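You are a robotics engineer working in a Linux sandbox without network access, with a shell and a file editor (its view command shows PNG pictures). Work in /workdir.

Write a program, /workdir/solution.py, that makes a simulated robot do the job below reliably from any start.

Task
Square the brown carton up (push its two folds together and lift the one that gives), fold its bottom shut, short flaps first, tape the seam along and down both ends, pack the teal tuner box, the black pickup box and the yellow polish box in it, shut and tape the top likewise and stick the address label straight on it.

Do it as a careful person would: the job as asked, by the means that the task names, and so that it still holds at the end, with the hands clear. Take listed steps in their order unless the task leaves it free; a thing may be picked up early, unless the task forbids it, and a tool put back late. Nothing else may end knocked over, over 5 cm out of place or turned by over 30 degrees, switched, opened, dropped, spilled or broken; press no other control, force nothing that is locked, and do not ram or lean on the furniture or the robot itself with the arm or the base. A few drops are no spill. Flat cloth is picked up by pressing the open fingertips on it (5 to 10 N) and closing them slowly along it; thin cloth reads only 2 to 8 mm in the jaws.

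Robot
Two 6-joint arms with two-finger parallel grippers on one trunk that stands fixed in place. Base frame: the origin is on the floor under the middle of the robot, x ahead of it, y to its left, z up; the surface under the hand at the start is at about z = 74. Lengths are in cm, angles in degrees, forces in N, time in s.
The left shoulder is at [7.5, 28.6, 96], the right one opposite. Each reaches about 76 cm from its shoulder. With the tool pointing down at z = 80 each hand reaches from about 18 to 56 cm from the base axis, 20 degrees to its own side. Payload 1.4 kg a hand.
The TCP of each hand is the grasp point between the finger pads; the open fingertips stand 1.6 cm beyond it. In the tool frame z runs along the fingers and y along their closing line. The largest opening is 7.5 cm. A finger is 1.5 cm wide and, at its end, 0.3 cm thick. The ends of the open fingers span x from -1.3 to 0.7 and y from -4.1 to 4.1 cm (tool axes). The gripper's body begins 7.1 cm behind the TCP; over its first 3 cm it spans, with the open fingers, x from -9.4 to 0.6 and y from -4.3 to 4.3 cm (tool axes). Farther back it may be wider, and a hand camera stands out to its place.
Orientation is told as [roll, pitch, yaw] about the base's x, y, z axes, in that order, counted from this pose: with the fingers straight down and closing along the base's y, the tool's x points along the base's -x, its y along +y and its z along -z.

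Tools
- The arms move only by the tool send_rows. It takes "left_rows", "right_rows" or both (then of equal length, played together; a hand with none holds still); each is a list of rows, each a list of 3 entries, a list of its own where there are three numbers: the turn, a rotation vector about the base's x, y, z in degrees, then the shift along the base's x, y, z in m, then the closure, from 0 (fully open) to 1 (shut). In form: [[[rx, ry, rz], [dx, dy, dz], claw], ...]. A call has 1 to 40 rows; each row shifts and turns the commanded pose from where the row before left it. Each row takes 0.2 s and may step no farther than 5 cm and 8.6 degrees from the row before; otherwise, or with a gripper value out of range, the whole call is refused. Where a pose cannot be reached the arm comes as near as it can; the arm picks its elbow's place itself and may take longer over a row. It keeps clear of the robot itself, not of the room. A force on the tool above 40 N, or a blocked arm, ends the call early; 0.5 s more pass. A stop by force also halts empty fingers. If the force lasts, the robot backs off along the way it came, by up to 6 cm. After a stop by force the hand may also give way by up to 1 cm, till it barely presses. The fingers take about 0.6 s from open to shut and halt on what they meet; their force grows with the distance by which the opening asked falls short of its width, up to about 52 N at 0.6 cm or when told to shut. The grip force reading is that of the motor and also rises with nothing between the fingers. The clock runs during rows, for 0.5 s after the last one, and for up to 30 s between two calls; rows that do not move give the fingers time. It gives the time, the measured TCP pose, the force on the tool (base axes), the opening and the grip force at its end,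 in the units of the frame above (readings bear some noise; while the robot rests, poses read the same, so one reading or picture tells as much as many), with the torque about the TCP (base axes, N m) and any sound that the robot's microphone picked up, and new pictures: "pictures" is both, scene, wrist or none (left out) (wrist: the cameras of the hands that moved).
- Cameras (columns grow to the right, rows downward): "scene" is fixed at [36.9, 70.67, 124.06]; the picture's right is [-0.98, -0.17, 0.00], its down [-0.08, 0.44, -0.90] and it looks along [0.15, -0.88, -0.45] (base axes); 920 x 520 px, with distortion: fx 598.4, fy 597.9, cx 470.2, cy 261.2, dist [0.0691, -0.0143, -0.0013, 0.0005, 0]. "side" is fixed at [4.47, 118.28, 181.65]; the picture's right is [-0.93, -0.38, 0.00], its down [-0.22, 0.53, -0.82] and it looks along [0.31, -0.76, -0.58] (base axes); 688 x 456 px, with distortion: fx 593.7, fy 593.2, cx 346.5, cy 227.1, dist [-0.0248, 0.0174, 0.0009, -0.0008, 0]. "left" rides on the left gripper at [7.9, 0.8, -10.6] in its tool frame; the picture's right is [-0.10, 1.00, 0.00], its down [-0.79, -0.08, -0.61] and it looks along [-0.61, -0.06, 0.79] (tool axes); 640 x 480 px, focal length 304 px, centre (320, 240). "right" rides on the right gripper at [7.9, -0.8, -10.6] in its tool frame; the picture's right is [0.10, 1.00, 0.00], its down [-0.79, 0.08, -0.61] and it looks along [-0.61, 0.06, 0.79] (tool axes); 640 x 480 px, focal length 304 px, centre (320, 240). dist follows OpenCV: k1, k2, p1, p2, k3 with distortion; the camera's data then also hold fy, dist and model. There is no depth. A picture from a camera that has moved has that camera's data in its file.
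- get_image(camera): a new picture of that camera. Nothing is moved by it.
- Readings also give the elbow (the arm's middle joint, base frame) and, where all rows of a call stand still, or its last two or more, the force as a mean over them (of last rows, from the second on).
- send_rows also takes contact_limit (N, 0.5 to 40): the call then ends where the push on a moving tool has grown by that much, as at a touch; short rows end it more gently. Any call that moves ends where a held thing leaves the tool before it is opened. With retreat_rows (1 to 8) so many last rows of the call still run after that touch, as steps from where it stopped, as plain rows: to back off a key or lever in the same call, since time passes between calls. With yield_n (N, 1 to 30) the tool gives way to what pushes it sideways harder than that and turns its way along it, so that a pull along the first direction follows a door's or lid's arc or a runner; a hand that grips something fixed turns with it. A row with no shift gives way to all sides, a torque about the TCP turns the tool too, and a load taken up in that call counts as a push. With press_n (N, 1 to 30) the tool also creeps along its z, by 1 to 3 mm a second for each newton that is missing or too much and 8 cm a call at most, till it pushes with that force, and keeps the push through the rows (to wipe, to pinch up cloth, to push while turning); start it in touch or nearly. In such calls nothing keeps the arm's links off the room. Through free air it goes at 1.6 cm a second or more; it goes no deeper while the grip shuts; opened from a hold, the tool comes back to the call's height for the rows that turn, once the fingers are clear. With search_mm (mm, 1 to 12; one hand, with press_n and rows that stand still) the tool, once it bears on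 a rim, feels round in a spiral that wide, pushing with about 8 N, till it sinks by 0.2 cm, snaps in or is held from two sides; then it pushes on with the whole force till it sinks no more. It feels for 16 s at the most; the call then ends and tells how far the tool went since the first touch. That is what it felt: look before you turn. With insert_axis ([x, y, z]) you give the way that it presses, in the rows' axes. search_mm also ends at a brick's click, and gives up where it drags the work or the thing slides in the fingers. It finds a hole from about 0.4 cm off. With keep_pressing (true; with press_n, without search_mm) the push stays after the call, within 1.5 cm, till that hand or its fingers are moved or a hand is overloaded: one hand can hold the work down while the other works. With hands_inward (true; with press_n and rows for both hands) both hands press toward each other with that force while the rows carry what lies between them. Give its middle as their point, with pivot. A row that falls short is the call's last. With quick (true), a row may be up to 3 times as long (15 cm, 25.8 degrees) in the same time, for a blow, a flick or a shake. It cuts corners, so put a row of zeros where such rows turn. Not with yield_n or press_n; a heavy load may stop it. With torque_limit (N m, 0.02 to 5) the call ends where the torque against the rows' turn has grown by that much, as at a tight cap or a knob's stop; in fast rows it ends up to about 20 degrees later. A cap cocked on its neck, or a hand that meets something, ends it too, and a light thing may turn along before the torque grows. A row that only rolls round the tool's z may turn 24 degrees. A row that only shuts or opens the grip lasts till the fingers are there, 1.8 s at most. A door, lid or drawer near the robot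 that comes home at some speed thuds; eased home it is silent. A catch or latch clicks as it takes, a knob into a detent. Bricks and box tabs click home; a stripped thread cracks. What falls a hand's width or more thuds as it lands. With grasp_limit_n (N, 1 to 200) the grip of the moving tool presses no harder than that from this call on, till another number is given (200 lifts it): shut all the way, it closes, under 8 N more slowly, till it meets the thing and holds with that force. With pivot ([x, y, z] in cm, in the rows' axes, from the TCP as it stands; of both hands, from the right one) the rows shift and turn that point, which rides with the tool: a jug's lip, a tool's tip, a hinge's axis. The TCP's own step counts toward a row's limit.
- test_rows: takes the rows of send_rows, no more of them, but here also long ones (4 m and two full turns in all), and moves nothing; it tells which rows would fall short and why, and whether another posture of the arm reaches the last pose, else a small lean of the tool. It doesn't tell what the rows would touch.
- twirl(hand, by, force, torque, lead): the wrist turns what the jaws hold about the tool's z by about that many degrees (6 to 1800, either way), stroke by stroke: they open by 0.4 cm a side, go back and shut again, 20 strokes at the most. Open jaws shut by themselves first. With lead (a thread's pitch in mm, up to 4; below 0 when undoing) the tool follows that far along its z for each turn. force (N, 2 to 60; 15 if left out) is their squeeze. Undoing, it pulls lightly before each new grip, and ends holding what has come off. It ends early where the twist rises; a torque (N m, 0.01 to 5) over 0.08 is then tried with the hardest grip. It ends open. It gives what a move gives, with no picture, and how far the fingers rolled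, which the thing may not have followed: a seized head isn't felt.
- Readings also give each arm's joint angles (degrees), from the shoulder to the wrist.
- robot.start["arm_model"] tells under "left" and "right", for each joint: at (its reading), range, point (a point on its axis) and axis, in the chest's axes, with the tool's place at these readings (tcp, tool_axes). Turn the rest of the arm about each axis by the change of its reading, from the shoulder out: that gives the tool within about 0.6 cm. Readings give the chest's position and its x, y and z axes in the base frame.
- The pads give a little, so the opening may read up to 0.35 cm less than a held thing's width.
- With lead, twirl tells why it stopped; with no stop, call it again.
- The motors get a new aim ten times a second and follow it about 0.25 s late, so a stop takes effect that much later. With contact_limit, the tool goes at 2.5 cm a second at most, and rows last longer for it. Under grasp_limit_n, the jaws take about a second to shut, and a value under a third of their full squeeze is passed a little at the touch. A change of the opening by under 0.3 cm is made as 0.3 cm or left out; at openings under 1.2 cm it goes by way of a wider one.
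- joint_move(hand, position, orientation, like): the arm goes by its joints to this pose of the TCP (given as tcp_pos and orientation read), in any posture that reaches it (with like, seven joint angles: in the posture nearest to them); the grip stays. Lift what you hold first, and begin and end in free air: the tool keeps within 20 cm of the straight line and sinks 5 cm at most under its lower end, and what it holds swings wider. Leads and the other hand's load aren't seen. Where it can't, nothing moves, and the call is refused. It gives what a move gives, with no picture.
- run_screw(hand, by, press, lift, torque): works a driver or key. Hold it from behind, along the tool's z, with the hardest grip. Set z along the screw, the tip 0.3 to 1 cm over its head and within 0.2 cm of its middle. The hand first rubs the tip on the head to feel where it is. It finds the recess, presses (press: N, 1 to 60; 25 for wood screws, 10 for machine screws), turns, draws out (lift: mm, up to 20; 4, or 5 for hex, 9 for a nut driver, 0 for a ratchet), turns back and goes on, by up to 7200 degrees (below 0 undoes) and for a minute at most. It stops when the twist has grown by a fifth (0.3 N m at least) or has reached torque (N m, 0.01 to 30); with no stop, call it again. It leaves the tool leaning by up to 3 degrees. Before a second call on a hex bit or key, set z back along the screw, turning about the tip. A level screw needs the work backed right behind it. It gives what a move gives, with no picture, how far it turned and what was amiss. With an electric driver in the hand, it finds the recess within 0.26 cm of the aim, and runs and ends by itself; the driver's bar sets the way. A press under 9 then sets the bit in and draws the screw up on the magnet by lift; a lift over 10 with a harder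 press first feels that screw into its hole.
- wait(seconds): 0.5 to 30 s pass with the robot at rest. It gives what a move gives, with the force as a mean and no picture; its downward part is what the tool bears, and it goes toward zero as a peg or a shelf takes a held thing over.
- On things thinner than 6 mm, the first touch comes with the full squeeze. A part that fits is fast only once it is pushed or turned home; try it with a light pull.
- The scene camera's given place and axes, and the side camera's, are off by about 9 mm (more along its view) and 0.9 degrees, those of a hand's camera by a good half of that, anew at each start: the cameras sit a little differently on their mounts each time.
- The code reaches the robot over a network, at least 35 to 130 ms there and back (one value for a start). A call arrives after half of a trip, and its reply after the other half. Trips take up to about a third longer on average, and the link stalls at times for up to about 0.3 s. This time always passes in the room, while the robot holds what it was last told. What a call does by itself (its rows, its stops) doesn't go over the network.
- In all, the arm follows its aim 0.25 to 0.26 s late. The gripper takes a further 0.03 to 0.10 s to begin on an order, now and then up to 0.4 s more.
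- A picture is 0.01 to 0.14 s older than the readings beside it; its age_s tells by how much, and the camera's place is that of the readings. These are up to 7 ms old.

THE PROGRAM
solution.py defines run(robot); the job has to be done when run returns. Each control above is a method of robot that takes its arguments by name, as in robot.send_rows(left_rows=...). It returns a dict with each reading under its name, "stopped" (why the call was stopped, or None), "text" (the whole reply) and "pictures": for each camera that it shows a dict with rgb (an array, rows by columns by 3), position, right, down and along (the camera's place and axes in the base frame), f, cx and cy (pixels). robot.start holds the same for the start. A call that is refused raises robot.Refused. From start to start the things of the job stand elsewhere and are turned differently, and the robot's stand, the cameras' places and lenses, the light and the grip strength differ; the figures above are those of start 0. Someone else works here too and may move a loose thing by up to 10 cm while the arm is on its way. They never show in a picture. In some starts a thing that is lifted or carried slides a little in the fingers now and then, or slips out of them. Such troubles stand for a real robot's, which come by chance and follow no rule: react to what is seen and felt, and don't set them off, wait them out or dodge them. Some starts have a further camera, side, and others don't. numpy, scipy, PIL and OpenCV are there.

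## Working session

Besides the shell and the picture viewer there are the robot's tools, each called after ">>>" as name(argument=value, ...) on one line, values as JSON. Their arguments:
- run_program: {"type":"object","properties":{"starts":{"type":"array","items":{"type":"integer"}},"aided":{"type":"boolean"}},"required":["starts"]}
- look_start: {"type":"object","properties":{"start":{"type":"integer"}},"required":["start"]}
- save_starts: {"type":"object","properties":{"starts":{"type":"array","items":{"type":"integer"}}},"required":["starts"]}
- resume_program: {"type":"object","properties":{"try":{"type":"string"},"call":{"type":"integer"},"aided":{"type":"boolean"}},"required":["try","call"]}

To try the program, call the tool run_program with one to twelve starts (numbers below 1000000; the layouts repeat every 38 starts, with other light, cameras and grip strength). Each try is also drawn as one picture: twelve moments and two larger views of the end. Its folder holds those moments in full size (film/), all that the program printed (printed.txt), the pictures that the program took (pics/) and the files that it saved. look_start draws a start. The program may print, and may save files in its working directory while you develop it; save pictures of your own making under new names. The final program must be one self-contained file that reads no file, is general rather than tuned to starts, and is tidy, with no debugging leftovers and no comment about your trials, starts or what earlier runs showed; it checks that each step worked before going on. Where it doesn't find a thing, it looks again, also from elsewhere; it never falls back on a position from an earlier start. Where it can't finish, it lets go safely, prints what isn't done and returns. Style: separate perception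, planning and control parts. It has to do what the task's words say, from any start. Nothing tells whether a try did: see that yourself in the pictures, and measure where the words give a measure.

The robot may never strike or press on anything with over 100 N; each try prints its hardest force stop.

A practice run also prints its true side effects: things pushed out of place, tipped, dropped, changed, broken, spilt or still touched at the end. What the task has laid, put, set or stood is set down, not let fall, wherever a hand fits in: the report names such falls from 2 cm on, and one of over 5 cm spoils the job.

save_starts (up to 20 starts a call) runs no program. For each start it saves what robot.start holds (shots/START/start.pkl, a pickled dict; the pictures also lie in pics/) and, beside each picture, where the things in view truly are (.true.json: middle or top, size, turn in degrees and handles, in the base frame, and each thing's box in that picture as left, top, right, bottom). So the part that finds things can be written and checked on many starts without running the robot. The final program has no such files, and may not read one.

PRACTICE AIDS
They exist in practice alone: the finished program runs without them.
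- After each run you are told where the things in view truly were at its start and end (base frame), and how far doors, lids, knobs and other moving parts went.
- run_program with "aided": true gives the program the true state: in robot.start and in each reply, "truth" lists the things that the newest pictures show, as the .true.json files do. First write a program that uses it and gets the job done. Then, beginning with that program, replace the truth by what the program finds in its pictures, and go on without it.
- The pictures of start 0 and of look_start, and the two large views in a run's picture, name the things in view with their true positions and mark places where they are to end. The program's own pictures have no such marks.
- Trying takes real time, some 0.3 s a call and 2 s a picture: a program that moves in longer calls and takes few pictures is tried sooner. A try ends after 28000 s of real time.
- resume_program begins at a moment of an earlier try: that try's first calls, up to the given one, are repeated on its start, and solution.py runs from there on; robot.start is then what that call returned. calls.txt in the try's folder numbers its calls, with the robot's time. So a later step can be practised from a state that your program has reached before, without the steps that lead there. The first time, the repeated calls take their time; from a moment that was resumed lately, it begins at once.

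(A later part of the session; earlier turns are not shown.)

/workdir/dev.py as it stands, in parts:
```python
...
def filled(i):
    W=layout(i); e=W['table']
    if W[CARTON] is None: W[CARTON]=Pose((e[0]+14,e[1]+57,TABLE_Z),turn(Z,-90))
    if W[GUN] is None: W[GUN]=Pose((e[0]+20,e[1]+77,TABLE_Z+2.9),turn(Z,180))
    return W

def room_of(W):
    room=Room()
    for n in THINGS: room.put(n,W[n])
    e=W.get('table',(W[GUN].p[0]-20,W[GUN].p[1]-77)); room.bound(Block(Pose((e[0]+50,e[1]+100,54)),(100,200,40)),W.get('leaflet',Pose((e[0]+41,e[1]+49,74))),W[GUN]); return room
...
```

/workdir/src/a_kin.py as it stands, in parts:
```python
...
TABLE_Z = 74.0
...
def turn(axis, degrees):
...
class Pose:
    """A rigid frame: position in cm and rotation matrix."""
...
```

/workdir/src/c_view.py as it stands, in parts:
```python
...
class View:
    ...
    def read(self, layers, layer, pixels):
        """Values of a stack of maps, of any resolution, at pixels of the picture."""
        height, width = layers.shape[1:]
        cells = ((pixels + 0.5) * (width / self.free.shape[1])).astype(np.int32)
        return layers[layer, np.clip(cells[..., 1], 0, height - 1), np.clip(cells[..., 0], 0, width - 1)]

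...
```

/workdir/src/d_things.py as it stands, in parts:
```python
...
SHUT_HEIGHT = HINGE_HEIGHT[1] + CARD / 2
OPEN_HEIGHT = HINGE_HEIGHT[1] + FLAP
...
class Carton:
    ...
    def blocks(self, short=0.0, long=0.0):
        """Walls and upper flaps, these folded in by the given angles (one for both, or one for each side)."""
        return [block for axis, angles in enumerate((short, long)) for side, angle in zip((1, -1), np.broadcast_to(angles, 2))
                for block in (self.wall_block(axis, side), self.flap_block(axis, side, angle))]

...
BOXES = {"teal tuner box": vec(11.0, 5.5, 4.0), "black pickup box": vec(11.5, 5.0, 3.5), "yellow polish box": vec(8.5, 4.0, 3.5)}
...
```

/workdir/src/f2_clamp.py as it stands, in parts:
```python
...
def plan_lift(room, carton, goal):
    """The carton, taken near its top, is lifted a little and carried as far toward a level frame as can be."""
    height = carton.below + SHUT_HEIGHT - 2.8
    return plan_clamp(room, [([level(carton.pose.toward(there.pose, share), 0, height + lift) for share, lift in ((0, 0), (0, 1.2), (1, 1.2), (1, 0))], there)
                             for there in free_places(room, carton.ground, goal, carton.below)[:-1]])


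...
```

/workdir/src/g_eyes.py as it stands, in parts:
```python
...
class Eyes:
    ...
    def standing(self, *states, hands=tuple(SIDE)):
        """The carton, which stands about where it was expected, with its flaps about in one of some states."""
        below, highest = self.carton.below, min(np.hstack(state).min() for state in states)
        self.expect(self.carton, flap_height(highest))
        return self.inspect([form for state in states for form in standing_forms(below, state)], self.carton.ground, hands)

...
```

```bash
cd /workdir; cat src/f2_clamp.py; grep -n "def fit_carton" -B28 -A40 src/e_things.py
```

```text
# ---------------------------------------------------------------- planning: carrying the carton between both hands

CARTON_FORCE = 11.0
BITE = 2.8
REARING = 28
END_FACE = WALL_HALF[0] + CARD / 2
GRIPPING_CORNERS = (vec(0.27, 0.75, 0.6), vec(0.3, 0.55, 0.78), vec(0.05, 0.8, 0.6), vec(0.45, 0.65, 0.61), vec(0.3, 0.85, 0.43))


def clamp_options(hand, stations):
    """Ways for a shut hand to press on an end wall. Its tip grips with a corner of a finger's back, and slips when set on squarely."""
    inward = -SIDE[hand] * X
    for (rank, facing), back, side in itertools.product(enumerate(GRIPPING_CORNERS), (1, -1), range(0, 360, 10)):
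        axes = turn(X, side) @ tool_axes(inward, Z) @ tool_axes(unit(facing * (1, back, 1)), X).T
        yield rank / 10, [Aim.at(line(-inward * (END_FACE + out)), line.R @ axes, vec(0.7, 0.25 * back, 1.6), line.R @ inward * force, 0.0)
                          for line, out, force in stations]


def plan_clamp(room, ways):
    """Of some ways (lines between the hands, and the carton at their end) the first that both hands can take: their aims, and that carton."""
    for lines, carton in ways:
        stations = ([(lines[0], out, 0) for out in (2.2, 0.6, -0.1)] + [(line, 0, CARTON_FORCE) for line in lines]
                    + [(lines[-1], out, 0) for out in (0, 2.2)])
        touched = [[Block(line, (2 * END_FACE, 30, 30))] for line, _, _ in stations]
        with contextlib.suppress(Trouble):
            return {hand: room.choose(hand, clamp_options(hand, stations), ignore=[CARTON], touched=touched, least=0.5, enough=2.0)
                    for hand in SIDE}, carton
    raise Trouble("the hands have no room to take the carton")


def level(pose, across, height):
    """A level line along a pose's x, at a distance across it and a height over the table."""
    return Pose((*pose(0, across, 0)[:2], TABLE_Z + height), turn(Z, pose.yaw))


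def outline(block):
    return Shape().solid(block, None, 3.0).rims


def free_places(room, start, goal, below, shear=0.0):
    """The standing carton at those frames from a goal back to a start where it has room."""
    cartons = [standing(start.toward(goal, share), below, shear) for share in (1, 0.75, 0.5, 0.25, 0)]
    return [carton for carton in cartons[:-1] if room.space(outline(carton.hull()), [CARTON]) > 1.2] + cartons[-1:]


def rearing(tube, angle):
    """The lying tube, tipped up about the edge of its far end."""
    edge = tube.wall(1, -1)(0, -OPEN_HEIGHT, CARD / 2)
    return Carton(tube.pose.turned(tube.pose.R[:, 0], -angle, edge), tube.shear)


def righting(start, end):
    """The tube on its way from one pose to another, its lowest corner a little over the table."""
    for share in (0.2, 0.4, 0.6, 0.8, 1.0):
        carton = Carton(start.pose.toward(end.pose, share), start.shear)
        yield Carton(carton.pose.shifted(Z * (TABLE_Z + 2.2 - carton.hull().corners()[:, 2].min())), start.shear)


def rearing_options(tube, end):
    """Ways to hook the lower finger under the lying tube's uppermost flap, close the jaws on the flap as it rises into
    line with them, and set the tube on its end."""
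    carried = list(righting(rearing(tube, REARING), end))
    for slope in (25, 35, 45, 55):
        hooked = [(rearing(tube, REARING * share), slope * (1 - share)) for share in (0, 0.15, 0.4, 0.7, 1)]
        for camera, tilt, along in itertools.product((1, -1), (0, -15, 15, -30), (0, -3, 3, -5.5, 5.5)):
            def aim(carton, askew=0, gap=0.0, slack=0.0):
                flap = carton.flap(1, 1, 0)
                axes = flap.R @ turn(X, askew) @ turn(Z, tilt * camera) @ tool_axes(-Y, X * camera)
                lower = -np.sign(axes[:, 1] @ flap.R[:, 2])
                return Aim.at(flap(along, FLAP, -CARD / 2), axes, vec(0, lower * (max(gap, CARD) / 2 - slack), 1.6 - BITE), gap=gap)

            about, down = aim(tube, slope, FULL_GAP, 3.2 - slope / 30), aim(end)
            yield slope / 50 + abs(tilt) / 40 + abs(along) / 8, {
                "near": [about.away(-about.pose.R[:, 2] * 4)], "about": [about],
                "hook": [aim(carton, askew, BITE * math.tan(math.radians(askew)) + 0.6) for carton, askew in hooked],
                "carry": [aim(carton) for carton in carried], "down": [down], "off": [down.changed(gap=4.0).away(-down.pose.R[:, 2] * 5)]}


def plan_standing_up(room, tube, goal):
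    """A hand, its aims that set the lying tube on its top end as near to a level frame as they can, and the carton there."""
    ends = itertools.product((0, 180, 25, 155, 50, 130, 75, 105), (0, -3, -6), (0, -4, 4))
    best, plan = -math.inf, None
    for cost, spin, back, aside in sorted((abs(wrap(spin, 180)) / 60 - back / 8 + abs(aside) / 8, spin, back, aside) for spin, back, aside in ends):
        end = standing(goal.shifted((back, aside, 0)) @ Pose(R=turn(Z, spin - 180)), OPEN_HEIGHT, tube.shear)
        if best > 1.2 - cost or abs(wrap(end.pose.yaw - tube.pose.yaw)) > 110:
            continue
        space = room.space(np.vstack([outline(carton.hull()) for carton in (*righting(rearing(tube, REARING), end), end)]), [CARTON])
        for hand in SIDE:
            ease, stages = room.rank(hand, rearing_options(tube, end), REST[OTHER[hand]].posture(OTHER[hand]), ignore=[CARTON], enough=1.6)
            if min(ease, space + 0.5) - cost > best:
                best, plan = min(ease, space + 0.5) - cost, (hand, stages, end.faced())
    if plan is None:
        raise Trouble("the hands have no room to stand it up")
    return plan


def plan_lift(room, carton, goal):
    """The carton, taken near its top, is lifted a little and carried as far toward a level frame as can be."""
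    height = carton.below + SHUT_HEIGHT - 2.8
    return plan_clamp(room, [([level(carton.pose.toward(there.pose, share), 0, height + lift) for share, lift in ((0, 0), (0, 1.2), (1, 1.2), (1, 0))], there)
                             for there in free_places(room, carton.ground, goal, carton.below)[:-1]])


ROLLING = ((2, 9.1, 0), (0.5, 11.5, 25), (-1.5, 13.2, 50), (-2.5, 14, 80), (-2.5, 15.5, 120))
LANDING = ((10, 15.5, 145), (7.5, 13.7, 145), (3.6, 12.8, 158), (0.4, 11.2, 170), (-2, 9.3, 180))


def plan_turning_over(room, carton, goal):
    """The carton, taken low and to one side, rolls over as it is lifted, and is let down about the edge of its bottom."""
    ways = []
    for short, side in itertools.product((0, 3, 6, 9), (1, -1)):
        end = standing(goal @ Pose(-Y * side * short), SHUT_HEIGHT)
        lines = [level(at.pose, side * across, height) for at, stations in ((carton, ROLLING), (end, LANDING)) for across, height, _ in stations]
        hull = carton.hull(SHUT_HEIGHT).on(lines[0].inv())
        swept = np.vstack([outline(hull.on(line @ Pose(R=turn(X, side * roll)))) for line, (_, _, roll) in zip(lines, ROLLING + LANDING)])
        ways.append((min(room.space(swept, [CARTON]), 1.5), lines, end))
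    return plan_clamp(room, [way[1:] for way in sorted(ways, key=lambda way: -way[0]) if way[0] > -0.5])


def lifting_options(cartons):
    """Ways to pinch the edge of a long flap and take the carton through a list of poses, hanging from it."""
    for side, camera, tilt, along in itertools.product((1, -1), (1, -1), (0, -15, 15, -30, 30, -45, 45), (0, -3, 3)):
        grasp = Pose((along, FLAP - 1.8, 0), turn(Z, tilt) @ tool_axes(-Y, X * camera))
        held = [Aim(carton.flap(1, side, 0) @ grasp, gap=0.0) for carton in cartons]
        about, down = held[0].changed(gap=4.0), held[-1]
        yield abs(tilt) / 60 + abs(along) / 10, {
            "near": [about.away(-about.pose.R[:, 2] * 5)], "about": [about], "carry": [aim.away(Z * 2) for aim in held],
            "down": [down], "off": [down.changed(gap=4.0).away(-down.pose.R[:, 2] * 5)]}


def plan_shift(room, carton, places):
    """A hand, and its aims that take the carton by a flap to the first of some places that they can; and the carton there."""
    for there in places:
        cartons = [Carton(carton.pose.toward(there.pose, share), carton.shear, carton.below) for share in np.linspace(0, 1, 4)]
        plans = [(*room.rank(hand, lifting_options(cartons), REST[OTHER[hand]].posture(OTHER[hand]), ignore=[CARTON], enough=2.0), hand)
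                 for hand in SIDE]
        _, aims, hand = max(plans, key=lambda plan: plan[0])
        if aims:
            return hand, aims, cartons[-1]
    raise Trouble("the hands have no room to move the carton")
145-
146-def find_leaflet(views, table):
147-    """The pose of the foot of the instruction board that leans behind the carton."""
148-    shape, guess = Shape().solid(LEAFLET, "white", 1.5), Pose((table.corners()[0, 0] + 38, 0, TABLE_Z))
149-    return Fit(shape, best_views(shape, guess, views, 8)).search(guess, 14, 26)
150-
151-
152-def carton_shape(carton, short=0.0, long=0.0):
153-    shape = Shape()
154-    for block in carton.blocks(short, long):
155-        shape.solid(block, None, 1.5)
156-    return shape
157-
158-
159-def fit_flaps(carton, pose, views, flaps, screens):
160-    """The angles of the upper flaps, by axis and side, starting from the expected ones."""
161-    flaps = np.array([np.broadcast_to(angles, 2) for angles in flaps], float)
162-    for axis, k in itertools.product((1, 0), (0, 1)):
163-        others = [block.on(pose) for n, block in enumerate(carton.blocks(*flaps)) if n != 4 * axis + 2 * k + 1]
164-
165-        def score(angle):
166-            shape = Shape().solid(carton.flap_block(axis, 1 - 2 * k, angle), None, 1.5)
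167-            return Fit(shape, views, others + screens).scores(pose, level=1)[0] - abs(angle - flaps[axis, k]) / 12
168-
169-        flaps[axis, k] = max(range(-6, 94, 3), key=score)
170-    return flaps
171-
172-
173:def fit_carton(forms, guess, views, screens, reach, swing):
174-    """Fits the best of some forms of the carton: how it stands or lies on a level frame, its shear (0 if it is rigid) and its flaps.
175-    Returns that frame, the carton, its flaps, and how well the views bear them out."""
176-    def fit(build, shear, flaps):
177-        return Fit(carton_shape(build(Pose(), shear=shear), *flaps), views, screens)
178-
179-    firsts = [(*fit(*form).polish(fit(*form).search(guess, reach, swing)), form) for form in forms]
180-    _, pose, (build, shear, flaps) = max(firsts, key=lambda item: item[0])
181-    for step in (4, 0, 2, 1) if shear else (0,):
182-        if not step:
183-            flaps = fit_flaps(build(Pose(), shear=shear), pose, views, flaps, screens)
184-        _, pose, shear = max(((*fit(build, near, flaps).polish(pose, ((0, 0.25), (0, 0.1))), near) for near in {shear, shear - step, shear + step}),
185-                             key=lambda item: item[0])
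186-    return pose, build(pose, shear=shear), flaps, fit(build, shear, flaps).agreement(pose)[0]
187-
188-
189-def tape_places(carton):
190-    """Frames along the track of the tape, y across it and z out of the card: up one end, along the seam and down the other."""
191-    top = [carton.pose @ Pose((along, 0, SHUT_HEIGHT)) for along in np.linspace(-10.1, 10.1, 9)]
192-    ends = [[carton.pose @ Pose((side * (WALL_HALF[0] + CARD / 2), 0, height), turn(Y, 90 * side)) for height in (1.1, 2.7, 4.2)]
193-            for side in (-1, 1)]
194-    return ends[0] + top + ends[1][::-1]
195-
196-
197-def tape_contrasts(carton, view):
198-    """For each place on the tape's track, by how much more orange it is than the card beside it; zero where it is not seen."""
199-    red, blue, _ = view.chroma(cv2.blur(view.rgb, (3, 3)))
200-    orange, contrasts = (red - blue)[None], []
201-    for place in tape_places(carton):
202-        sides = [place(np.array([[(along, side * (off + more), 0) for along in (-0.5, 0, 0.5) for more in (0, 0.4, 0.8)] for off in (1.0, 3.1)]))
203-                 for side in (1, -1) if unit(view.pose.p - place.p) @ place.R[:, 2] > 0.25]
204-        steps = [np.median(view.read(orange, 0, view.project(strips)), axis=1) @ (1, -1) for strips in sides if view.sees(strips).all()]
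205-        contrasts.append(np.mean(steps) if steps else 0.0)
206-    return np.array(contrasts)
```

```bash
cd /workdir; cat > /tmp/a.py <<'E'
exec(open('/workdir/dev.py').read())
import time
W=filled(18); room=room_of(W); bench=Pose((43.5,-1,TABLE_Z),turn(Z,38))
for n in BOXES: room.blocks.pop(n)
for below in (SHUT_HEIGHT,OPEN_HEIGHT):
  for x,y in ((40,-2),(43.5,-1),(47,-1),(43,4),(43,-6)):
    out=''
    for h in (-10,0,10,20,30,45,55,65,80):
        c=standing(Pose((x,y,TABLE_Z),turn(Z,h)),below)
        try: a,t=plan_lift(room,c,bench); out+=' %d:ok'%h
        except Trouble: out+=' %d:--'%h
    print(below,x,y,out,flush=True)
E
time python3 /tmp/a.py; cat src/h3_taping.py src/h2_folding.py
```

```text
5.27 40 -2  -10:-- 0:-- 10:-- 20:-- 30:ok 45:ok 55:ok 65:ok 80:ok
5.27 43.5 -1  -10:-- 0:-- 10:-- 20:-- 30:-- 45:ok 55:ok 65:ok 80:ok
5.27 47 -1  -10:-- 0:-- 10:-- 20:-- 30:-- 45:ok 55:ok 65:ok 80:ok
5.27 43 4  -10:-- 0:-- 10:-- 20:-- 30:ok 45:ok 55:ok 65:ok 80:ok
5.27 43 -6  -10:-- 0:-- 10:-- 20:-- 30:ok 45:ok 55:ok 65:ok 80:ok
13.2 40 -2  -10:-- 0:-- 10:-- 20:-- 30:ok 45:ok 55:ok 65:ok 80:ok
13.2 43.5 -1  -10:-- 0:-- 10:-- 20:-- 30:ok 45:ok 55:ok 65:ok 80:ok
13.2 47 -1  -10:-- 0:-- 10:-- 20:-- 30:-- 45:ok 55:ok 65:ok 80:ok
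13.2 43 4  -10:-- 0:-- 10:-- 20:-- 30:-- 45:ok 55:ok 65:ok 80:ok
13.2 43 -6  -10:-- 0:-- 10:-- 20:-- 30:ok 45:ok 55:ok 65:ok 80:ok


# ---------------------------------------------------------------- control: the tape gun

HANDLE_GAP = (1.4, 2.6)
GUN_PLAY = (1.3, 11.0)
BRACING = 0.65


class Taping(Skill):
    """Works the tape gun with the left hand."""

    held = TAPING_GRASP

    def grasp(self, over, around):
        """Shuts the jaws on the handle, unless the gun no longer lies where it did. Returns whether they hold it."""
        arms = self.arms
        arms.travel("left", over)
        if not self.eyes.stays(GUN, "left"):
            return False
        arms.move({"left": around}, 1.5)
        arms.settle("left")
        arms.grip("left", 0.0, grasp_limit_n=FULL_GRIP)
        if not self.holds():
            self.let_go(around, over)
        return self.holds()

    def holds(self):
        return HANDLE_GAP[0] < self.arms.gap("left") < HANDLE_GAP[1]

    def let_go(self, around, over):
        self.arms.move({"left": around}, rest=2)
        self.arms.move({"left": over}, 1.5)

    def swing(self, goals):
        """Drags the lying gun to one of some poses. Returns whether it did."""
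        aims, goal = plan_swing(self.room, self.eyes.places[GUN], goals, self.arms.posture("right"))
        if not self.grasp(*aims[:2]):
            return False
        self.arms.move({"left": aims[3:-2]}, 1.5)
        self.let_go(*aims[-2:])
        self.eyes.note(GUN, goal)
        self.eyes.refresh(GUN, "left")
        return True

    def pick_up(self):
        """Turns the gun on the table till it can be taken as taping needs it, and grips it."""
        for _ in range(7):
            parks, gun = plan_parks(self.room, self.eyes.table), self.eyes.places[GUN]
            if taking_ease(self.room, gun) < min(0.8, taking_ease(self.room, parks[0]) - 0.7):
                self.swing(parks)
            elif self.grasp(*taking_aims(gun)):
                self.carry(TAPING_GRASP)
                return self.room.blocks.pop(GUN)
        raise Trouble("the hand does not get hold of the tape gun")

    def sits(self, gripped):
        """Notes how the gun has slid in the jaws since a view of it. Returns whether it can still be worked with."""
        slip = self.eyes.slip(gripped)
        self.carry(TAPING_GRASP @ slip.inv())
        aims = sum(taping_strokes(self.eyes.carton, self.held).values(), [])
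        return self.holds() and np.less(slip.gap(Pose()), GUN_PLAY).all() and min(aim.margin("left") for aim in aims) > 0

    def bring(self):
        """Takes the gun to the carton's right wall. If it slips on the way, it is laid down and taken anew."""
        arms = self.arms
        for _ in range(6):
            try:
                self.pick_up()
                gripped = arms.look("left")
                arms.move({"left": arms.aim["left"].away(Z * 7)}, 1.2)
                if self.sits(gripped):
                    arms.travel("left", taping_strokes(self.eyes.carton, self.held)["near"][0])
                    if self.sits(gripped):
                        return
            except Halted:
                arms.come_off("left")
            if arms.load["left"] is None:
                self.eyes.refresh(GUN, "left")
            else:
                self.lay_down()
        raise Trouble("the tape gun keeps slipping in the hand")

    def carry(self, grasp):
        self.held, self.arms.load["left"], self.arms.weight["left"] = grasp, gun_load(grasp), (GUN_WEIGHT, grasp.inv()(GUN_MIDDLE))

    def lay_down(self):
        arms, parks = self.arms, plan_parks(self.room, self.eyes.table)
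        over, around = taking_aims(parks[0], self.held)
        arms.travel("left", over.changed(gap=0.0))
        arms.settle("left")
        arms.move({"left": around.changed(gap=0.0, push=-Z * 3)}, 0.8)
        arms.unload("left")
        self.let_go(around, over)
        self.eyes.note(GUN, parks[0])
        self.eyes.refresh(GUN, "left")

    def stroke(self, aims, strict=True):
        """Takes the roller through some aims, the right hand bracing the carton. Returns whether tape was heard to unroll."""
        arms, earlier = self.arms, len(self.arms.sounds)
        braces = [arms.aim["right"].changed(push=-Z * HOLD_FORCE - aim.push * vec(BRACING, BRACING, 0)) for aim in aims]
        arms.move({"left": aims, "right": braces}, 0.7)
        if strict and np.linalg.norm(arms.miss("left")) > 2.8:
            raise Trouble("the roller has left its track")
        return "rip" in arms.sounds[earlier:]

    def tape(self, aside):
        """Tapes the seam while the right hand holds the flaps down; aside are its aims for making way.
        Returns for each end whether the tape was heard to stick all the way there."""
        self.bring()
        arms, strokes = self.arms, taping_strokes(self.eyes.carton, self.held)
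        arms.move({"left": strokes["near"]}, 1.0)
        arms.settle("left")
        first = [self.stroke(strokes[name]) for name in ("start", "up", "over")][:2]
        arms.settle("left", within=0.25)
        for name in ("land", "on"):
            self.stroke(strokes[name])
        arms.move({"right": aside}, 1.0)
        for name in ("along", "beyond"):
            self.stroke(strokes[name])
        arms.settle("left", within=0.25)
        last = [self.stroke(strokes[name]) for name in ("meet", "down")]
        self.cut(strokes)
        arms.move({"right": aside[-2]}, 1.5)
        return all(first), all(last)

    def cut(self, strokes):
        """Tips the blade on to the tape till it is heard to part."""
        for name in ("cut", "cut again", "cut again"):
            self.stroke(strokes[name], strict=False)
            if [sound for sound in self.arms.sounds if sound in ("rip", "snap")][-1:] != ["rip"]:
                return


# ---------------------------------------------------------------- control: folding the flaps

FULL_GRIP = 200.0


class Folding(Skill):
    """Folds the four flaps of the carton's upper end in and holds them down."""

    def fold(self):
        """Goes on from the state in which the flaps were last seen, till the long ones lie half shut over the short ones."""
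        near, far = self.eyes.flaps[1]
        if far < BENT:
            self.span()
        if min(near, far) < BENT:
            self.near_flap(self.far_flap(far if far >= BENT else 0))
        self.eyes.standing(HALF_SHUT, FAR_BENT, SHORT_BENT)
        if self.eyes.flaps[1].min() < BENT:
            raise Trouble("the long flaps do not stay bent")

    def short_flaps(self):
        """Folds them in, one with each hand. Returns the aims of both."""
        arms = self.arms
        left, right = plan_short_flaps(self.room, self.eyes.carton)
        arms.travel("left", left[0])
        arms.travel("right", right[0])
        arms.move({"left": left[1], "right": right[1]})
        arms.settle(*SIDE)
        arms.move({"left": left[2:], "right": right[2:]}, 1.0)
        return left, right

    def span(self):
        """Folds the short flaps in, and leaves the open left hand holding them with a fingertip on each."""
        arms = self.arms
        left, right = self.short_flaps()
        arms.move({"left": [left[5].away(0), left[4].away(0), left[3].away(Z), left[3].away(Z * 5)]}, 1.2)
        carton = self.eyes.standing(ONE_SHUT, hands=["left"])
        arms.travel("left", span_aim(carton, 28, 0).away(Z * 4))
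        arms.move({"left": span_aim(carton, 28, 0)}, 1.2)
        arms.settle("left")
        arms.move({"left": [span_aim(carton, *station) for station in ((45, 0.2), (60, 0.5), (76, 0.9), (93, 1.0))]}, 1.0)
        seam = carton.pose.R[:, 0]
        arms.move({"left": arms.aim["left"].changed(push=-Z * 6, point=vec(0.7, 0, 1.6)),
                   "right": [right[7].away(shift) for shift in (0, Z * 2 - seam * 2, Z * 9 - seam * 6)]}, 1.5)
        self.eyes.standing(SHORT_SHUT, hands=["right"])
        if self.eyes.flaps[0].min() < 80:
            raise Trouble("the short flaps are not held down")

    def far_flap(self, start):
        """Bends the far long flap on from an angle, over the short ones; the right hand keeps hold of it. Returns that hand's aims."""
        arms = self.arms
        far = plan_far_flap(self.room, self.eyes.carton, start, arms.posture("left"))
        arms.travel("right", far[0])
        arms.move({"right": far[1]}, 1.2)
        arms.settle("right")
        arms.grip("right", 0.0, grasp_limit_n=FULL_GRIP)
        if arms.gap("right") < CARD / 3:
            raise Trouble("the hand does not get hold of the far flap")
        arms.move({"right": far[3:5]}, 1.0)
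        if np.linalg.norm(arms.miss("right")) > 2.0:
            raise Trouble("the far flap is caught")
        arms.move({"right": far[5]}, 1.0)
        if not start:
            arms.withdraw("left", 12)
        return far

    def near_flap(self, far):
        """Bends the near long flap down while the right hand braces the carton by the far one, and then the far one too."""
        arms, carton = self.arms, self.eyes.standing(FAR_BENT, hands=["left"])
        near = plan_near_flap(self.room, carton, far[5:])
        arms.travel("left", near[0])
        arms.move({"left": near[1]}, 1.2)
        arms.settle("left")
        against = [far[5].changed(push=far[5].push - aim.push * vec(0.9, 0.9, 0)) for aim in near[2:]]
        arms.move({"left": near[2:], "right": against}, 0.8)
        pin = near[-1].closed_on_point(1.0).changed(push=-Z * 11)
        arms.move({"left": pin}, 0.8)
        arms.move({"right": far[6:]}, 0.8, rest=15)
        arms.move({"right": [aim.away(0) for aim in (far[8], far[7], far[4].changed(gap=3.5))]}, 1.0)
        arms.withdraw("right", 5)
        arms.move({"left": [near[-1]] + [aim.away(0) for aim in near[7:4:-1]] + [near[5].away(Z * 4 + carton.pose.R[:, 1] * 2)]}, 1.2)

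    def hold_down(self, taped):
        """Leaves the right hand pressing on the seam, which may bear some tape. Returns its aims for moving beside it."""
        arms = self.arms
        hold, aside = plan_hold(self.room, self.eyes.carton, max(self.eyes.flaps[1, 1], 48 * taped))
        arms.travel("left", REST["left"])
        arms.travel("right", hold[0])
        arms.settle("right")
        arms.move({"right": hold[1:]}, 0.8)
        before = self.eyes.carton.pose
        shift, spin = before.gap(self.eyes.standing(SHUT, hands=["left"]).pose)
        if arms.miss("right")[2] > 1.2 or np.linalg.norm(arms.miss("right")) > 2.4 or shift > 1.5 or spin > 6 or not taped and self.eyes.flaps[1].min() < 65:
            raise Trouble("the flaps do not go down")
        return aside
real	0m27.516s
user	0m27.594s
sys	0m0.072s
```

```bash
cd /workdir; grep -l "held thing left" runs/0[789]*/log.txt | while read f; do grep -n "held thing left" $f | cut -c1-110 | sed "s|^|$(echo $f | cut -d/ -f2) |"; done; sed -n 1,100p src/e_things.py
```

```text
077_start29 153:#148 t282 l [33.2 19.1 80.6] F1 g0.0 w 90.0 stopped in row 6 (left hand): the held thing left the tool; th
090_start47 231:#206 t423 r [ 47.6 -46.2  90.8] F1 g2.29 w 90.1 stopped in row 4 (right hand): the held thing left the too
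090_start50 251:#223 t459 r [ 44.1 -31.8  82.1] F1 g3.78 w 89.7 stopped in row 5 (right hand): the held thing left the too


# ---------------------------------------------------------------- perception: how the things look, and where they lie

def ring(middle, radius, spacing=1.0):
    count = max(6, int(2 * math.pi * radius / spacing))
    return np.array([middle + turn(Z, 360 * k / count) @ X * radius for k in range(count + 1)])


def line(*corners, spacing=1.0):
    corners = np.array(corners, float)
    legs = [np.linspace(a, b, max(1, round(np.linalg.norm(b - a) / spacing)), endpoint=False) for a, b in zip(corners, corners[1:])]
    return np.vstack(legs + [corners[-1:]])


def flat_carton_shape():
    """The flat carton's upper layer; the frame lies on the table under the middle of the front wall."""
    shape = Shape()
    shape.curve(line((-11, -4.7, 0.6), (-11, 4.7, 0.6))).curve(line((27, -5.1, 1.2), (27, 5.1, 1.2)))
    for s in (1, -1):
        shape.curve(line((-10.7, s * 4.7, 0.6), (-10.7, s * 12.8, 0.6), (4.7, s * 12.8, 1.2), (4.7, s * 5.1, 1.2), spacing=1.2))
        shape.curve(line((5.3, s * 5.1, 1.2), (5.3, s * 13.2, 1.2), (26.7, s * 13.2, 1.2), (26.7, s * 5.1, 1.2), spacing=1.2))
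    return shape.paint([(x, y, 1.0) for x in np.linspace(-9, 25, 8) for y in (-11, -4, 4, 11)], "card")


def gun_shape():
    top, shape = Z * 2.5, Shape()
    shape.blocks = [Block(Pose(ROLL), (7.6, 7.6, 4.8)), Block(Pose(ROLL, turn(Z, 45)), (7.6, 7.6, 4.8))]
    for middle, radius in ((ROLL, 5.4), (ROLL, 3.7), (ROLLER, ROLLER_RADIUS)):
        shape.curve(ring(middle + top, radius))
    for middle, radius, tint in ((ROLL, 4.6, "tape"), (ROLL, 2.4, "red"), (ROLLER, 0.5, "dark")):
        shape.paint(ring(middle + top, radius, 1.5)[1:], tint)
    return shape.solid(Block(Pose((-8.7, HANDLE_Y, 0)), (12.7, 2.0, 2.7)), "red")


def label_shape():
    return Shape().solid(Block(Pose(), LABEL_SIZE), "white", 0.8)


class Thing:
    """Something that lies level: its looks, the space it takes, the height of its frame, and the headings that it may have."""

    def __init__(self, shape, blocks, height, headings):
        self.shape, self.blocks, self.height, self.headings = shape, blocks or shape.blocks, TABLE_Z + height, headings


THINGS = {CARTON: Thing(flat_carton_shape(), [FLAT_CARTON], 0, range(-150, -29, 3)),
          GUN: Thing(gun_shape(), GUN_BLOCKS, GUN_WIDTH / 2, range(0, 360, 8)),
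          LABEL: Thing(label_shape().solid(FEEDER, "dark", 1.3), [FEEDER, UNDER_LABEL], LABEL_HEIGHT, range(0, 360, 12)),
          **{name: Thing(Shape().solid(Block(Pose(), size), tint, 0.8), None, size[2] / 2, range(0, 180, 12))
             for (name, size), tint in zip(BOXES.items(), ("teal", "dark", "yellow"))}}
SOUND_FIT = 0.23
SOUND_CARTON = 0.1
SOUND_LABEL = 0.05
TAPE_CELLS = (3, 9, 3)
TAPE_CONTRAST = np.repeat((0.1, 0.35, 0.1), TAPE_CELLS)
MAP_STEP = 0.6
MAP_PLACES = np.stack(np.meshgrid(np.arange(8, 85, MAP_STEP), np.arange(-62, 58, MAP_STEP), [0], indexing="ij"), axis=-1)[:, :, 0]


def level_maps(views, height):
    """Seen from above at a height: how well the views agree on each tint, and on an edge in each direction."""
    tints, edges, seen = 0, 0, 2.0
    for view in views:
        pixels = view.project(MAP_PLACES + Z * height)
        tint = view.read(view.tints(), slice(None), pixels).astype(np.float32)
        tints, seen = tints + tint, seen + tint.any(axis=0)
        layers = []
        for k in range(EDGE_TURNS):
            run = view.project(MAP_PLACES + Z * height + turn(Z, 180 * k / EDGE_TURNS) @ X / 10) - pixels
            layers.append(view.read(view.edges(1), edge_turn(run), pixels))
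        edges = edges + np.array(layers, np.float32)
    return tints / seen, edges / seen


def sightings(thing, views, table, count):
    """The likeliest poses of a thing anywhere on the table, from how its top matches the views."""
    shape = thing.shape
    top = shape.rims[:, 2].max()
    tints, edges = level_maps(views, thing.height + top - 0.2)
    rims, spots = shape.rims[:, 2] > top - 1.3, shape.spots[:, 2] > top - 1.3
    reach = int(np.linalg.norm(shape.rims[:, :2], axis=1).max() / MAP_STEP) + 2
    tints = np.array([tint - cv2.blur(tint, (2 * reach, 2 * reach)) for tint in tints])
    layers = np.pad(np.concatenate([edges, tints / 2]), ((0, 0), (reach, reach), (reach, reach)))
    rows, columns = MAP_PLACES.shape[:2]
    scores = np.zeros((len(thing.headings), rows, columns), np.float32)
    for score, heading in zip(scores, thing.headings):
        runs = shape.runs[rims] @ turn(Z, heading).T
        kinds = np.r_[np.rint(np.arctan2(runs[:, 1], runs[:, 0]) / np.pi * EDGE_TURNS) % EDGE_TURNS, EDGE_TURNS + shape.tints[spots]]
        cells = np.rint(np.vstack([shape.rims[rims], shape.spots[spots]]) @ turn(Z, heading).T / MAP_STEP) + reach
        for kind, (i, j, _) in zip(kinds.astype(int), cells.astype(int)):
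            score += layers[kind, i:i + rows, j:j + columns]
    scores[:, table.distances(MAP_PLACES + Z * (TABLE_Z - 5)) > -1] = -np.inf
    for _ in range(count):
        k, i, j = np.unravel_index(scores.argmax(), scores.shape)
        yield Pose(MAP_PLACES[i, j] + Z * thing.height, turn(Z, thing.headings[k]))
        scores[:, max(0, i - 5):i + 6, max(0, j - 5):j + 6] = -np.inf


def find(thing, views, table, screens=(), last=None):
```

```bash
cd /workdir; sed -n 225,262p runs/090_start47/log.txt | cut -c1-170; sed -n 100,125p src/e_things.py; sed -n '/^def plan_work_place/,/^def /p' src/f2_*.py; sed -n 120,160p src/f2_boxes.py
```

```text
   note teal tuner box [ 37.4 -45. ] 81 err [-0.  -0.2] -0.0
   note teal tuner box [ 37.4 -44.8] 82 err [-0.  0.] 0.7
#202 t416 r [ 37.3 -45.5  75.7] F2 g7.16 w 90.1 
#203 t417 r [ 37.2 -45.6  75.5] F3 g7.16 w 90.1 
#204 t419 r [ 37.4 -45.7  75.6] F0 g5.48 w 90.1 
#205 t420 r [ 37.2 -45.7  82.3] F5 g5.48 w 90.1 
#206 t423 r [ 47.6 -46.2  90.8] F1 g2.29 w 90.1 stopped in row 4 (right hand): the held thing left the tool; the commanded pose is now the measured one stopped in row 4 (
#207 t424 r [ 47.6 -46.2  90.9] F1 g0.44 w 90.1 
#208 t426 r [ 46.5 -44.2  98.5] F3 g0.0 w 90.1 
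#209 t428 r [ 37.2 -45.7  82.5] F4 g0.0 w 90.1 
#210 t430 r [ 37.2 -45.7  75.6] F2 g0.0 w 90.1 
#211 t431 r [ 37.1 -45.5  75.5] F3 g7.18 w 90.1 
#212 t433 r [ 37.1 -45.5  80.5] F2 g7.18 w 90.1 
   note teal tuner box [ 37.4 -44.8] 82 err [-6.7  1.6] -0.3
   agree [ 12. -73.]
#214 t436 r [ 29.7 -41.3  91.5] F2 g7.18 w 90.1 
#216 t437 r [ 34.2 -36.7  91.3] F3 g7.18 w 90.1 
   agree [42. 34.]
   note teal tuner box [ 44.3 -46.5] 82 err [ 0.2 -0.1] 0.0
#218 t440 l [37.   8.2 98.9] F4 g0.0 w 90.1 
#220 t443 r [ 37.8 -12.   96.9] F3 g7.18 w 90.1 
   SEEN [43.3 -0.7 79.3] 40.4 shear 0 [3 0 0 0] agree 0.17 views 2 cpu 0.83
   TRUE [43.6 -0.8 79.2] 40.0 up 0 wall 90.1 B [90, 90, 90, 90] T [1, 0, 1, 0]
#222 t451 r [ 44.2 -45.9  80.6] F2 g7.18 w 90.1 
   agree [44. 75.]
   note teal tuner box [ 44.3 -46.5] 83 err [ 0.3 -0.1] 0.9
   note teal tuner box [ 44.3 -46.5] 82 err [ 0.2 -0.1] 0.0
#224 t453 r [ 44.3 -45.9  75.7] F1 g7.18 w 90.1 
#225 t454 r [ 44.2 -45.8  75.5] F4 g7.18 w 90.1 
#226 t455 r [ 44.4 -45.9  75.5] F5 g5.48 w 90.1 
#227 t457 r [ 44.2 -45.8  82.3] F4 g5.48 w 90.1 
#228 t462 r [41.3 -0.5 95.3] F6 g5.48 w 90.1 
#229 t465 r [37.6 -2.  79.1] F31 g5.48 w 90.1 
#230 t466 r [35.8 -3.8 78.9] F8 g5.48 w 90.1 stopped in row 1 (right hand): the force on the tool passed its limit at 42 N (the readings are from after the stop); the com
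#231 t467 r [35.9 -3.7 78.9] F8 g5.48 w 90.1 
#232 t469 r [37.4 -3.3 86.4] F4 g5.48 w 90.1 
#233 t474 r [ 43.6 -41.6  82. ] F12 g5.48 w 90.1 
#234 t476 r [ 42.3 -40.4  78.3] F10 g5.48 w 90.1 stopped in row 7 (right hand): the force on the tool passed its limit at 45 N (the readings are from after the stop); the
def find(thing, views, table, screens=(), last=None):
    """The pose of a thing that the views bear out best, or None. It lies in none of the screens, and rather near where it last was."""
    best, found = SOUND_FIT, None
    for guess in itertools.chain([last] if last else [], sightings(thing, views, table, 6)):
        fit = Fit(thing.shape, best_views(thing.shape, guess, views, 6), screens)
        pose = fit.search(guess, 1, 8)
        worth = fit.soundness(pose) - 0.06 * bool(last and last.gap(pose)[0] > 13)
        if worth > best and all(screen.distances(pose.p) > 0.5 for screen in screens):
            best, found = worth, pose
        if best > 1.8 * SOUND_FIT:
            break
    return found


def gun_slip(before, after, mount, grasp):
    """How the held gun has slid and pivoted between the pads from one view of that hand to the next, as a pose in the tool's frame."""
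    roll = np.vstack([ring(ROLL + Z * 2.5, radius, 0.5) for radius in np.arange(3.0, 6.3, 0.13)])
    handle = [(x, HANDLE_Y + y, 1.0) for x in np.arange(-6, -2, 0.3) for y in np.arange(-1.5, 1.5, 0.1)]
    spots, layers = grasp.inv()(np.vstack([roll, handle])), [[list(TINTS).index(tint)] for tint in ("tape", "red")]

    def moved(slip):
        return Pose((slip[0], 0, slip[1])).turned(Y, -slip[2], vec(slip[0], 0, slip[1]))

    def looks(view, slip):
        return np.sign(view.read(view.tints(), layers, view.pixels((mount.inv() @ moved(slip))(spots))))

def plan_work_place(room, table):
    """The level frame at which the carton is folded and taped: well on the table, with room to take the gun and for its strokes."""
    def worth(frame):
        cartons = [standing(frame, below) for below in (OPEN_HEIGHT, SHUT_HEIGHT)]
        aims = [aim for carton in cartons for stroke in taping_strokes(carton).values() for aim in stroke]
        then = room.having(CARTON, [cartons[0].hull(SHUT_HEIGHT)])
        return min(min(room.clearance(aim.posture("left", gun_load(TAPING_GRASP)), ignore=(GUN, CARTON, "table")) for aim in aims),
                   room.space(outline(cartons[0].hull()), [CARTON]) - 1, -table.distances(frame.p - Z * 19) - 8.5,
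                   max(park_worth(then, table, gun) for gun in PARKS) + 0.5, 2.0)

    return max((Pose((x, y, TABLE_Z), turn(Z, heading)) for x, y, heading in WORK_PLACES), key=worth)


def dab_options(spot, places, force=7.0):
    """Ways for the shut left hand to press on places of a spot, three aims for each."""
    for lean, azimuth, twist in itertools.product((10, 20, 30), range(-90, 91, 30), range(0, 360, 45)):
        axes = spot.R @ turn(Z, azimuth) @ turn(Y, lean) @ turn(Z, twist) @ TOOL_DOWN
        corner = vec(-0.3 - np.sign(round(axes[2, 0], 3)), 0, 1.6)
        down = [Aim.at(spot(*place, 0), axes, corner, -Z * force, 0.0) for place in places]
        yield lean / 40 + (corner[0] < 0) / 2, [aim for dab in down for aim in (dab.away(Z * 1.2), dab, dab.away(Z * 1.2))]


LABEL_OFFSET = 3.2
LABEL_BALLS = np.array([(x, y, -drop, 2.0) for x, drop in ((-1, 0.5), (3.5, 2.5)) for y in (-2, 2)])
DAB_ROWS = [[(x, y) for y in (0, -2.6, 2.6)] for x in (4.4, 1.5, -1.5, -4.4)]


def plan_label(room, carton, label, other):
    """The right hand's grasp on the label, its aims for peeling it, and the spot on one long flap where it is to lie."""
    best, plan, lid = -math.inf, None, [[carton.hull(SHUT_HEIGHT)]] * 7
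    for camera, swing in itertools.product((1, -1), (0, -20, 20, -40, 40)):
        ease, peel = room.rank("right", peel_options(label, camera, swing), other, ignore=[LABEL], enough=2.0)
        for half, side in itertools.product((0, 180), (1, -1)) if peel else ():
            spot = carton.pose @ Pose((0, side * LABEL_OFFSET, SHUT_HEIGHT), turn(Z, half))
            more = room.rank("right", lay_options(spot, camera, swing), ignore=[CARTON], touched=lid, least=0.2, enough=2.0)[0]
            if min(ease, more) - abs(swing) / 25 > best:
                best, plan = min(ease, more) - abs(swing) / 25, ((camera, swing), peel, spot)
    if plan is None:
        raise Trouble("the hand has no room to take it")
    return plan


def plan_laying(room, carton, spot, style):
    """The right hand's aims that lay the label, and the left hand's that press its far half on meanwhile."""
    lay = room.choose("right", lay_options(spot, *style), ignore=[CARTON], touched=[[carton.hull(SHUT_HEIGHT)]] * 7, least=0.2)
    holder = Sweep([aim.posture("right") for aim in lay[3:]])
    return lay, room.choose("left", dab_options(spot, [row[0] for row in DAB_ROWS[:2]]), holder, ignore=[CARTON])
```

```bash
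cd /workdir; sed -n '/^class Fit/,$p' src/e_fit.py; cat ed.py; grep -n "BOXES\[" src/*.py mock.py | cut -c1-140
```

```text
class Fit:
    """Moves a shape in the plane of its x and y axes till it agrees best with some views."""

    def __init__(self, shape, views, screens=()):
        self.shape, self.views, self.screens = shape, views, screens

    def votes(self, view, pose, moves, level):
        """What a view holds at the edge points and at the tinted points, for each move (x, y, turn) from a pose."""
        rims, spots = self.shape.shown(view, pose, self.screens)
        points = np.vstack([self.shape.rims[rims], self.shape.spots[spots]]).astype(np.float32)
        seen = view.pose.inv() @ pose
        run = view.pixels(seen(self.shape.rims[rims] + self.shape.runs[rims] / 10)) - view.pixels(seen(self.shape.rims[rims]))
        across = edge_turn(run)
        turns, which = np.unique(moves[:, 2], return_inverse=True)
        turned = np.array([points @ (seen.R @ turn(Z, angle)).T for angle in turns], np.float32)
        pixels = view.pixels(turned[which] + (moves[:, :2] @ seen.R.T[:2] + seen.p).astype(np.float32)[:, None])
        return (view.read(view.edges(level), across, pixels[:, :len(across)]),
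                view.read(view.tints(), self.shape.tints[spots], pixels[:, len(across):]))

    def scores(self, pose, moves=np.zeros((1, 3)), level=0):
        votes = [self.votes(view, pose, moves, level) for view in self.views]
        return sum(edges.sum(axis=1) + 0.5 * tints.sum(axis=1) for edges, tints in votes) / 100

    def best_move(self, pose, shifts, turns, level):
        moves = np.array(list(itertools.product(shifts, shifts, turns)), float)
        scores = self.scores(pose, moves, level)
        x, y, angle = moves[scores.argmax()]
        return scores.max(), pose @ Pose((x, y, 0), turn(Z, angle))

    def polish(self, pose, stages=((1, 0.45), (0, 0.2), (0, 0.08))):
        lever = np.linalg.norm(self.shape.rims[:, :2], axis=1).mean()
        for level, step in stages:
            steps = np.array((0, -1, 1, -2, 2)) * step
            score, pose = self.best_move(pose, steps, np.degrees(steps / lever), level)
        return score, pose

    def search(self, guess, reach, swing):
        """The best pose within some cm and degrees of a guess."""
        lever = np.linalg.norm(self.shape.rims[:, :2], axis=1).mean()
        turns = np.linspace(-swing, swing, 2 * math.ceil(math.radians(swing) * lever / 0.9) + 1)
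        shifts = np.arange(-math.ceil(reach), math.ceil(reach) + 1)
        rough = sorted((self.best_move(guess @ Pose(R=turn(Z, angle)), shifts, [0], 2) for angle in turns), key=lambda item: -item[0])
        return max((self.polish(pose) for _, pose in rough[:4]), key=lambda item: item[0])[1]

    def agreement(self, pose):
        """How well the edges and the tints are borne out, from -1 to 1 each."""
        votes = [self.votes(view, pose, np.zeros((1, 3)), 0) for view in self.views]
        return [float(part.sum()) / 100 / (np.count_nonzero(part) + 10) for part in map(np.hstack, zip(*votes))]

    def soundness(self, pose):
        edges, tints = self.agreement(pose)
        return edges + tints / 4


def best_views(shape, pose, views, count):
    """Those views that show most of a shape, and from near."""
    def worth(view):
        return view.sees(pose(shape.rims)).sum() / max(np.linalg.norm(view.pose.p - pose.p), 25) ** 0.7

    return sorted(views, key=worth, reverse=True)[:count]
def sub(path, old, new, n=1):
    path = '/workdir/src/' + path + '.py' if '/' not in path and '.' not in path else path
    s = open(path).read(); assert s.count(old) >= 1, (path, old[:80]); open(path, 'w').write(s.replace(old, new) if n == 0 else s.replace(old, new, n))
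def between(path, a, b, new):
    path = '/workdir/src/' + path + '.py'
    s = open(path).read(); i = s.index(a); j = s.index(b, i) if b else len(s); open(path, 'w').write(s[:i] + new + s[j:])
def app(path, new): open('/workdir/src/' + path + '.py', 'a').write(new)
src/f2_boxes.py:19:    (across, height, rolls), size = BERTHS[name], BOXES[name]
src/f2_boxes.py:34:    for penalty, grasp in box_grasps(BOXES[name]):
src/f2_boxes.py:52:    box, rolls = Block(pose, BOXES[name]), (0, -10, 10, -20, 20)[:1 if least > 0.5 else 5]
src/f2_boxes.py:73:    box, ends = Block(pose, BOXES[name]), []
src/h4_packing.py:49:        return -0.6 < self.arms.gap("right") - BOXES[name][1] < 0.9
src/h4_packing.py:63:        arms.load["right"] = placed(box_balls(BOXES[name]), grasp.inv())
```

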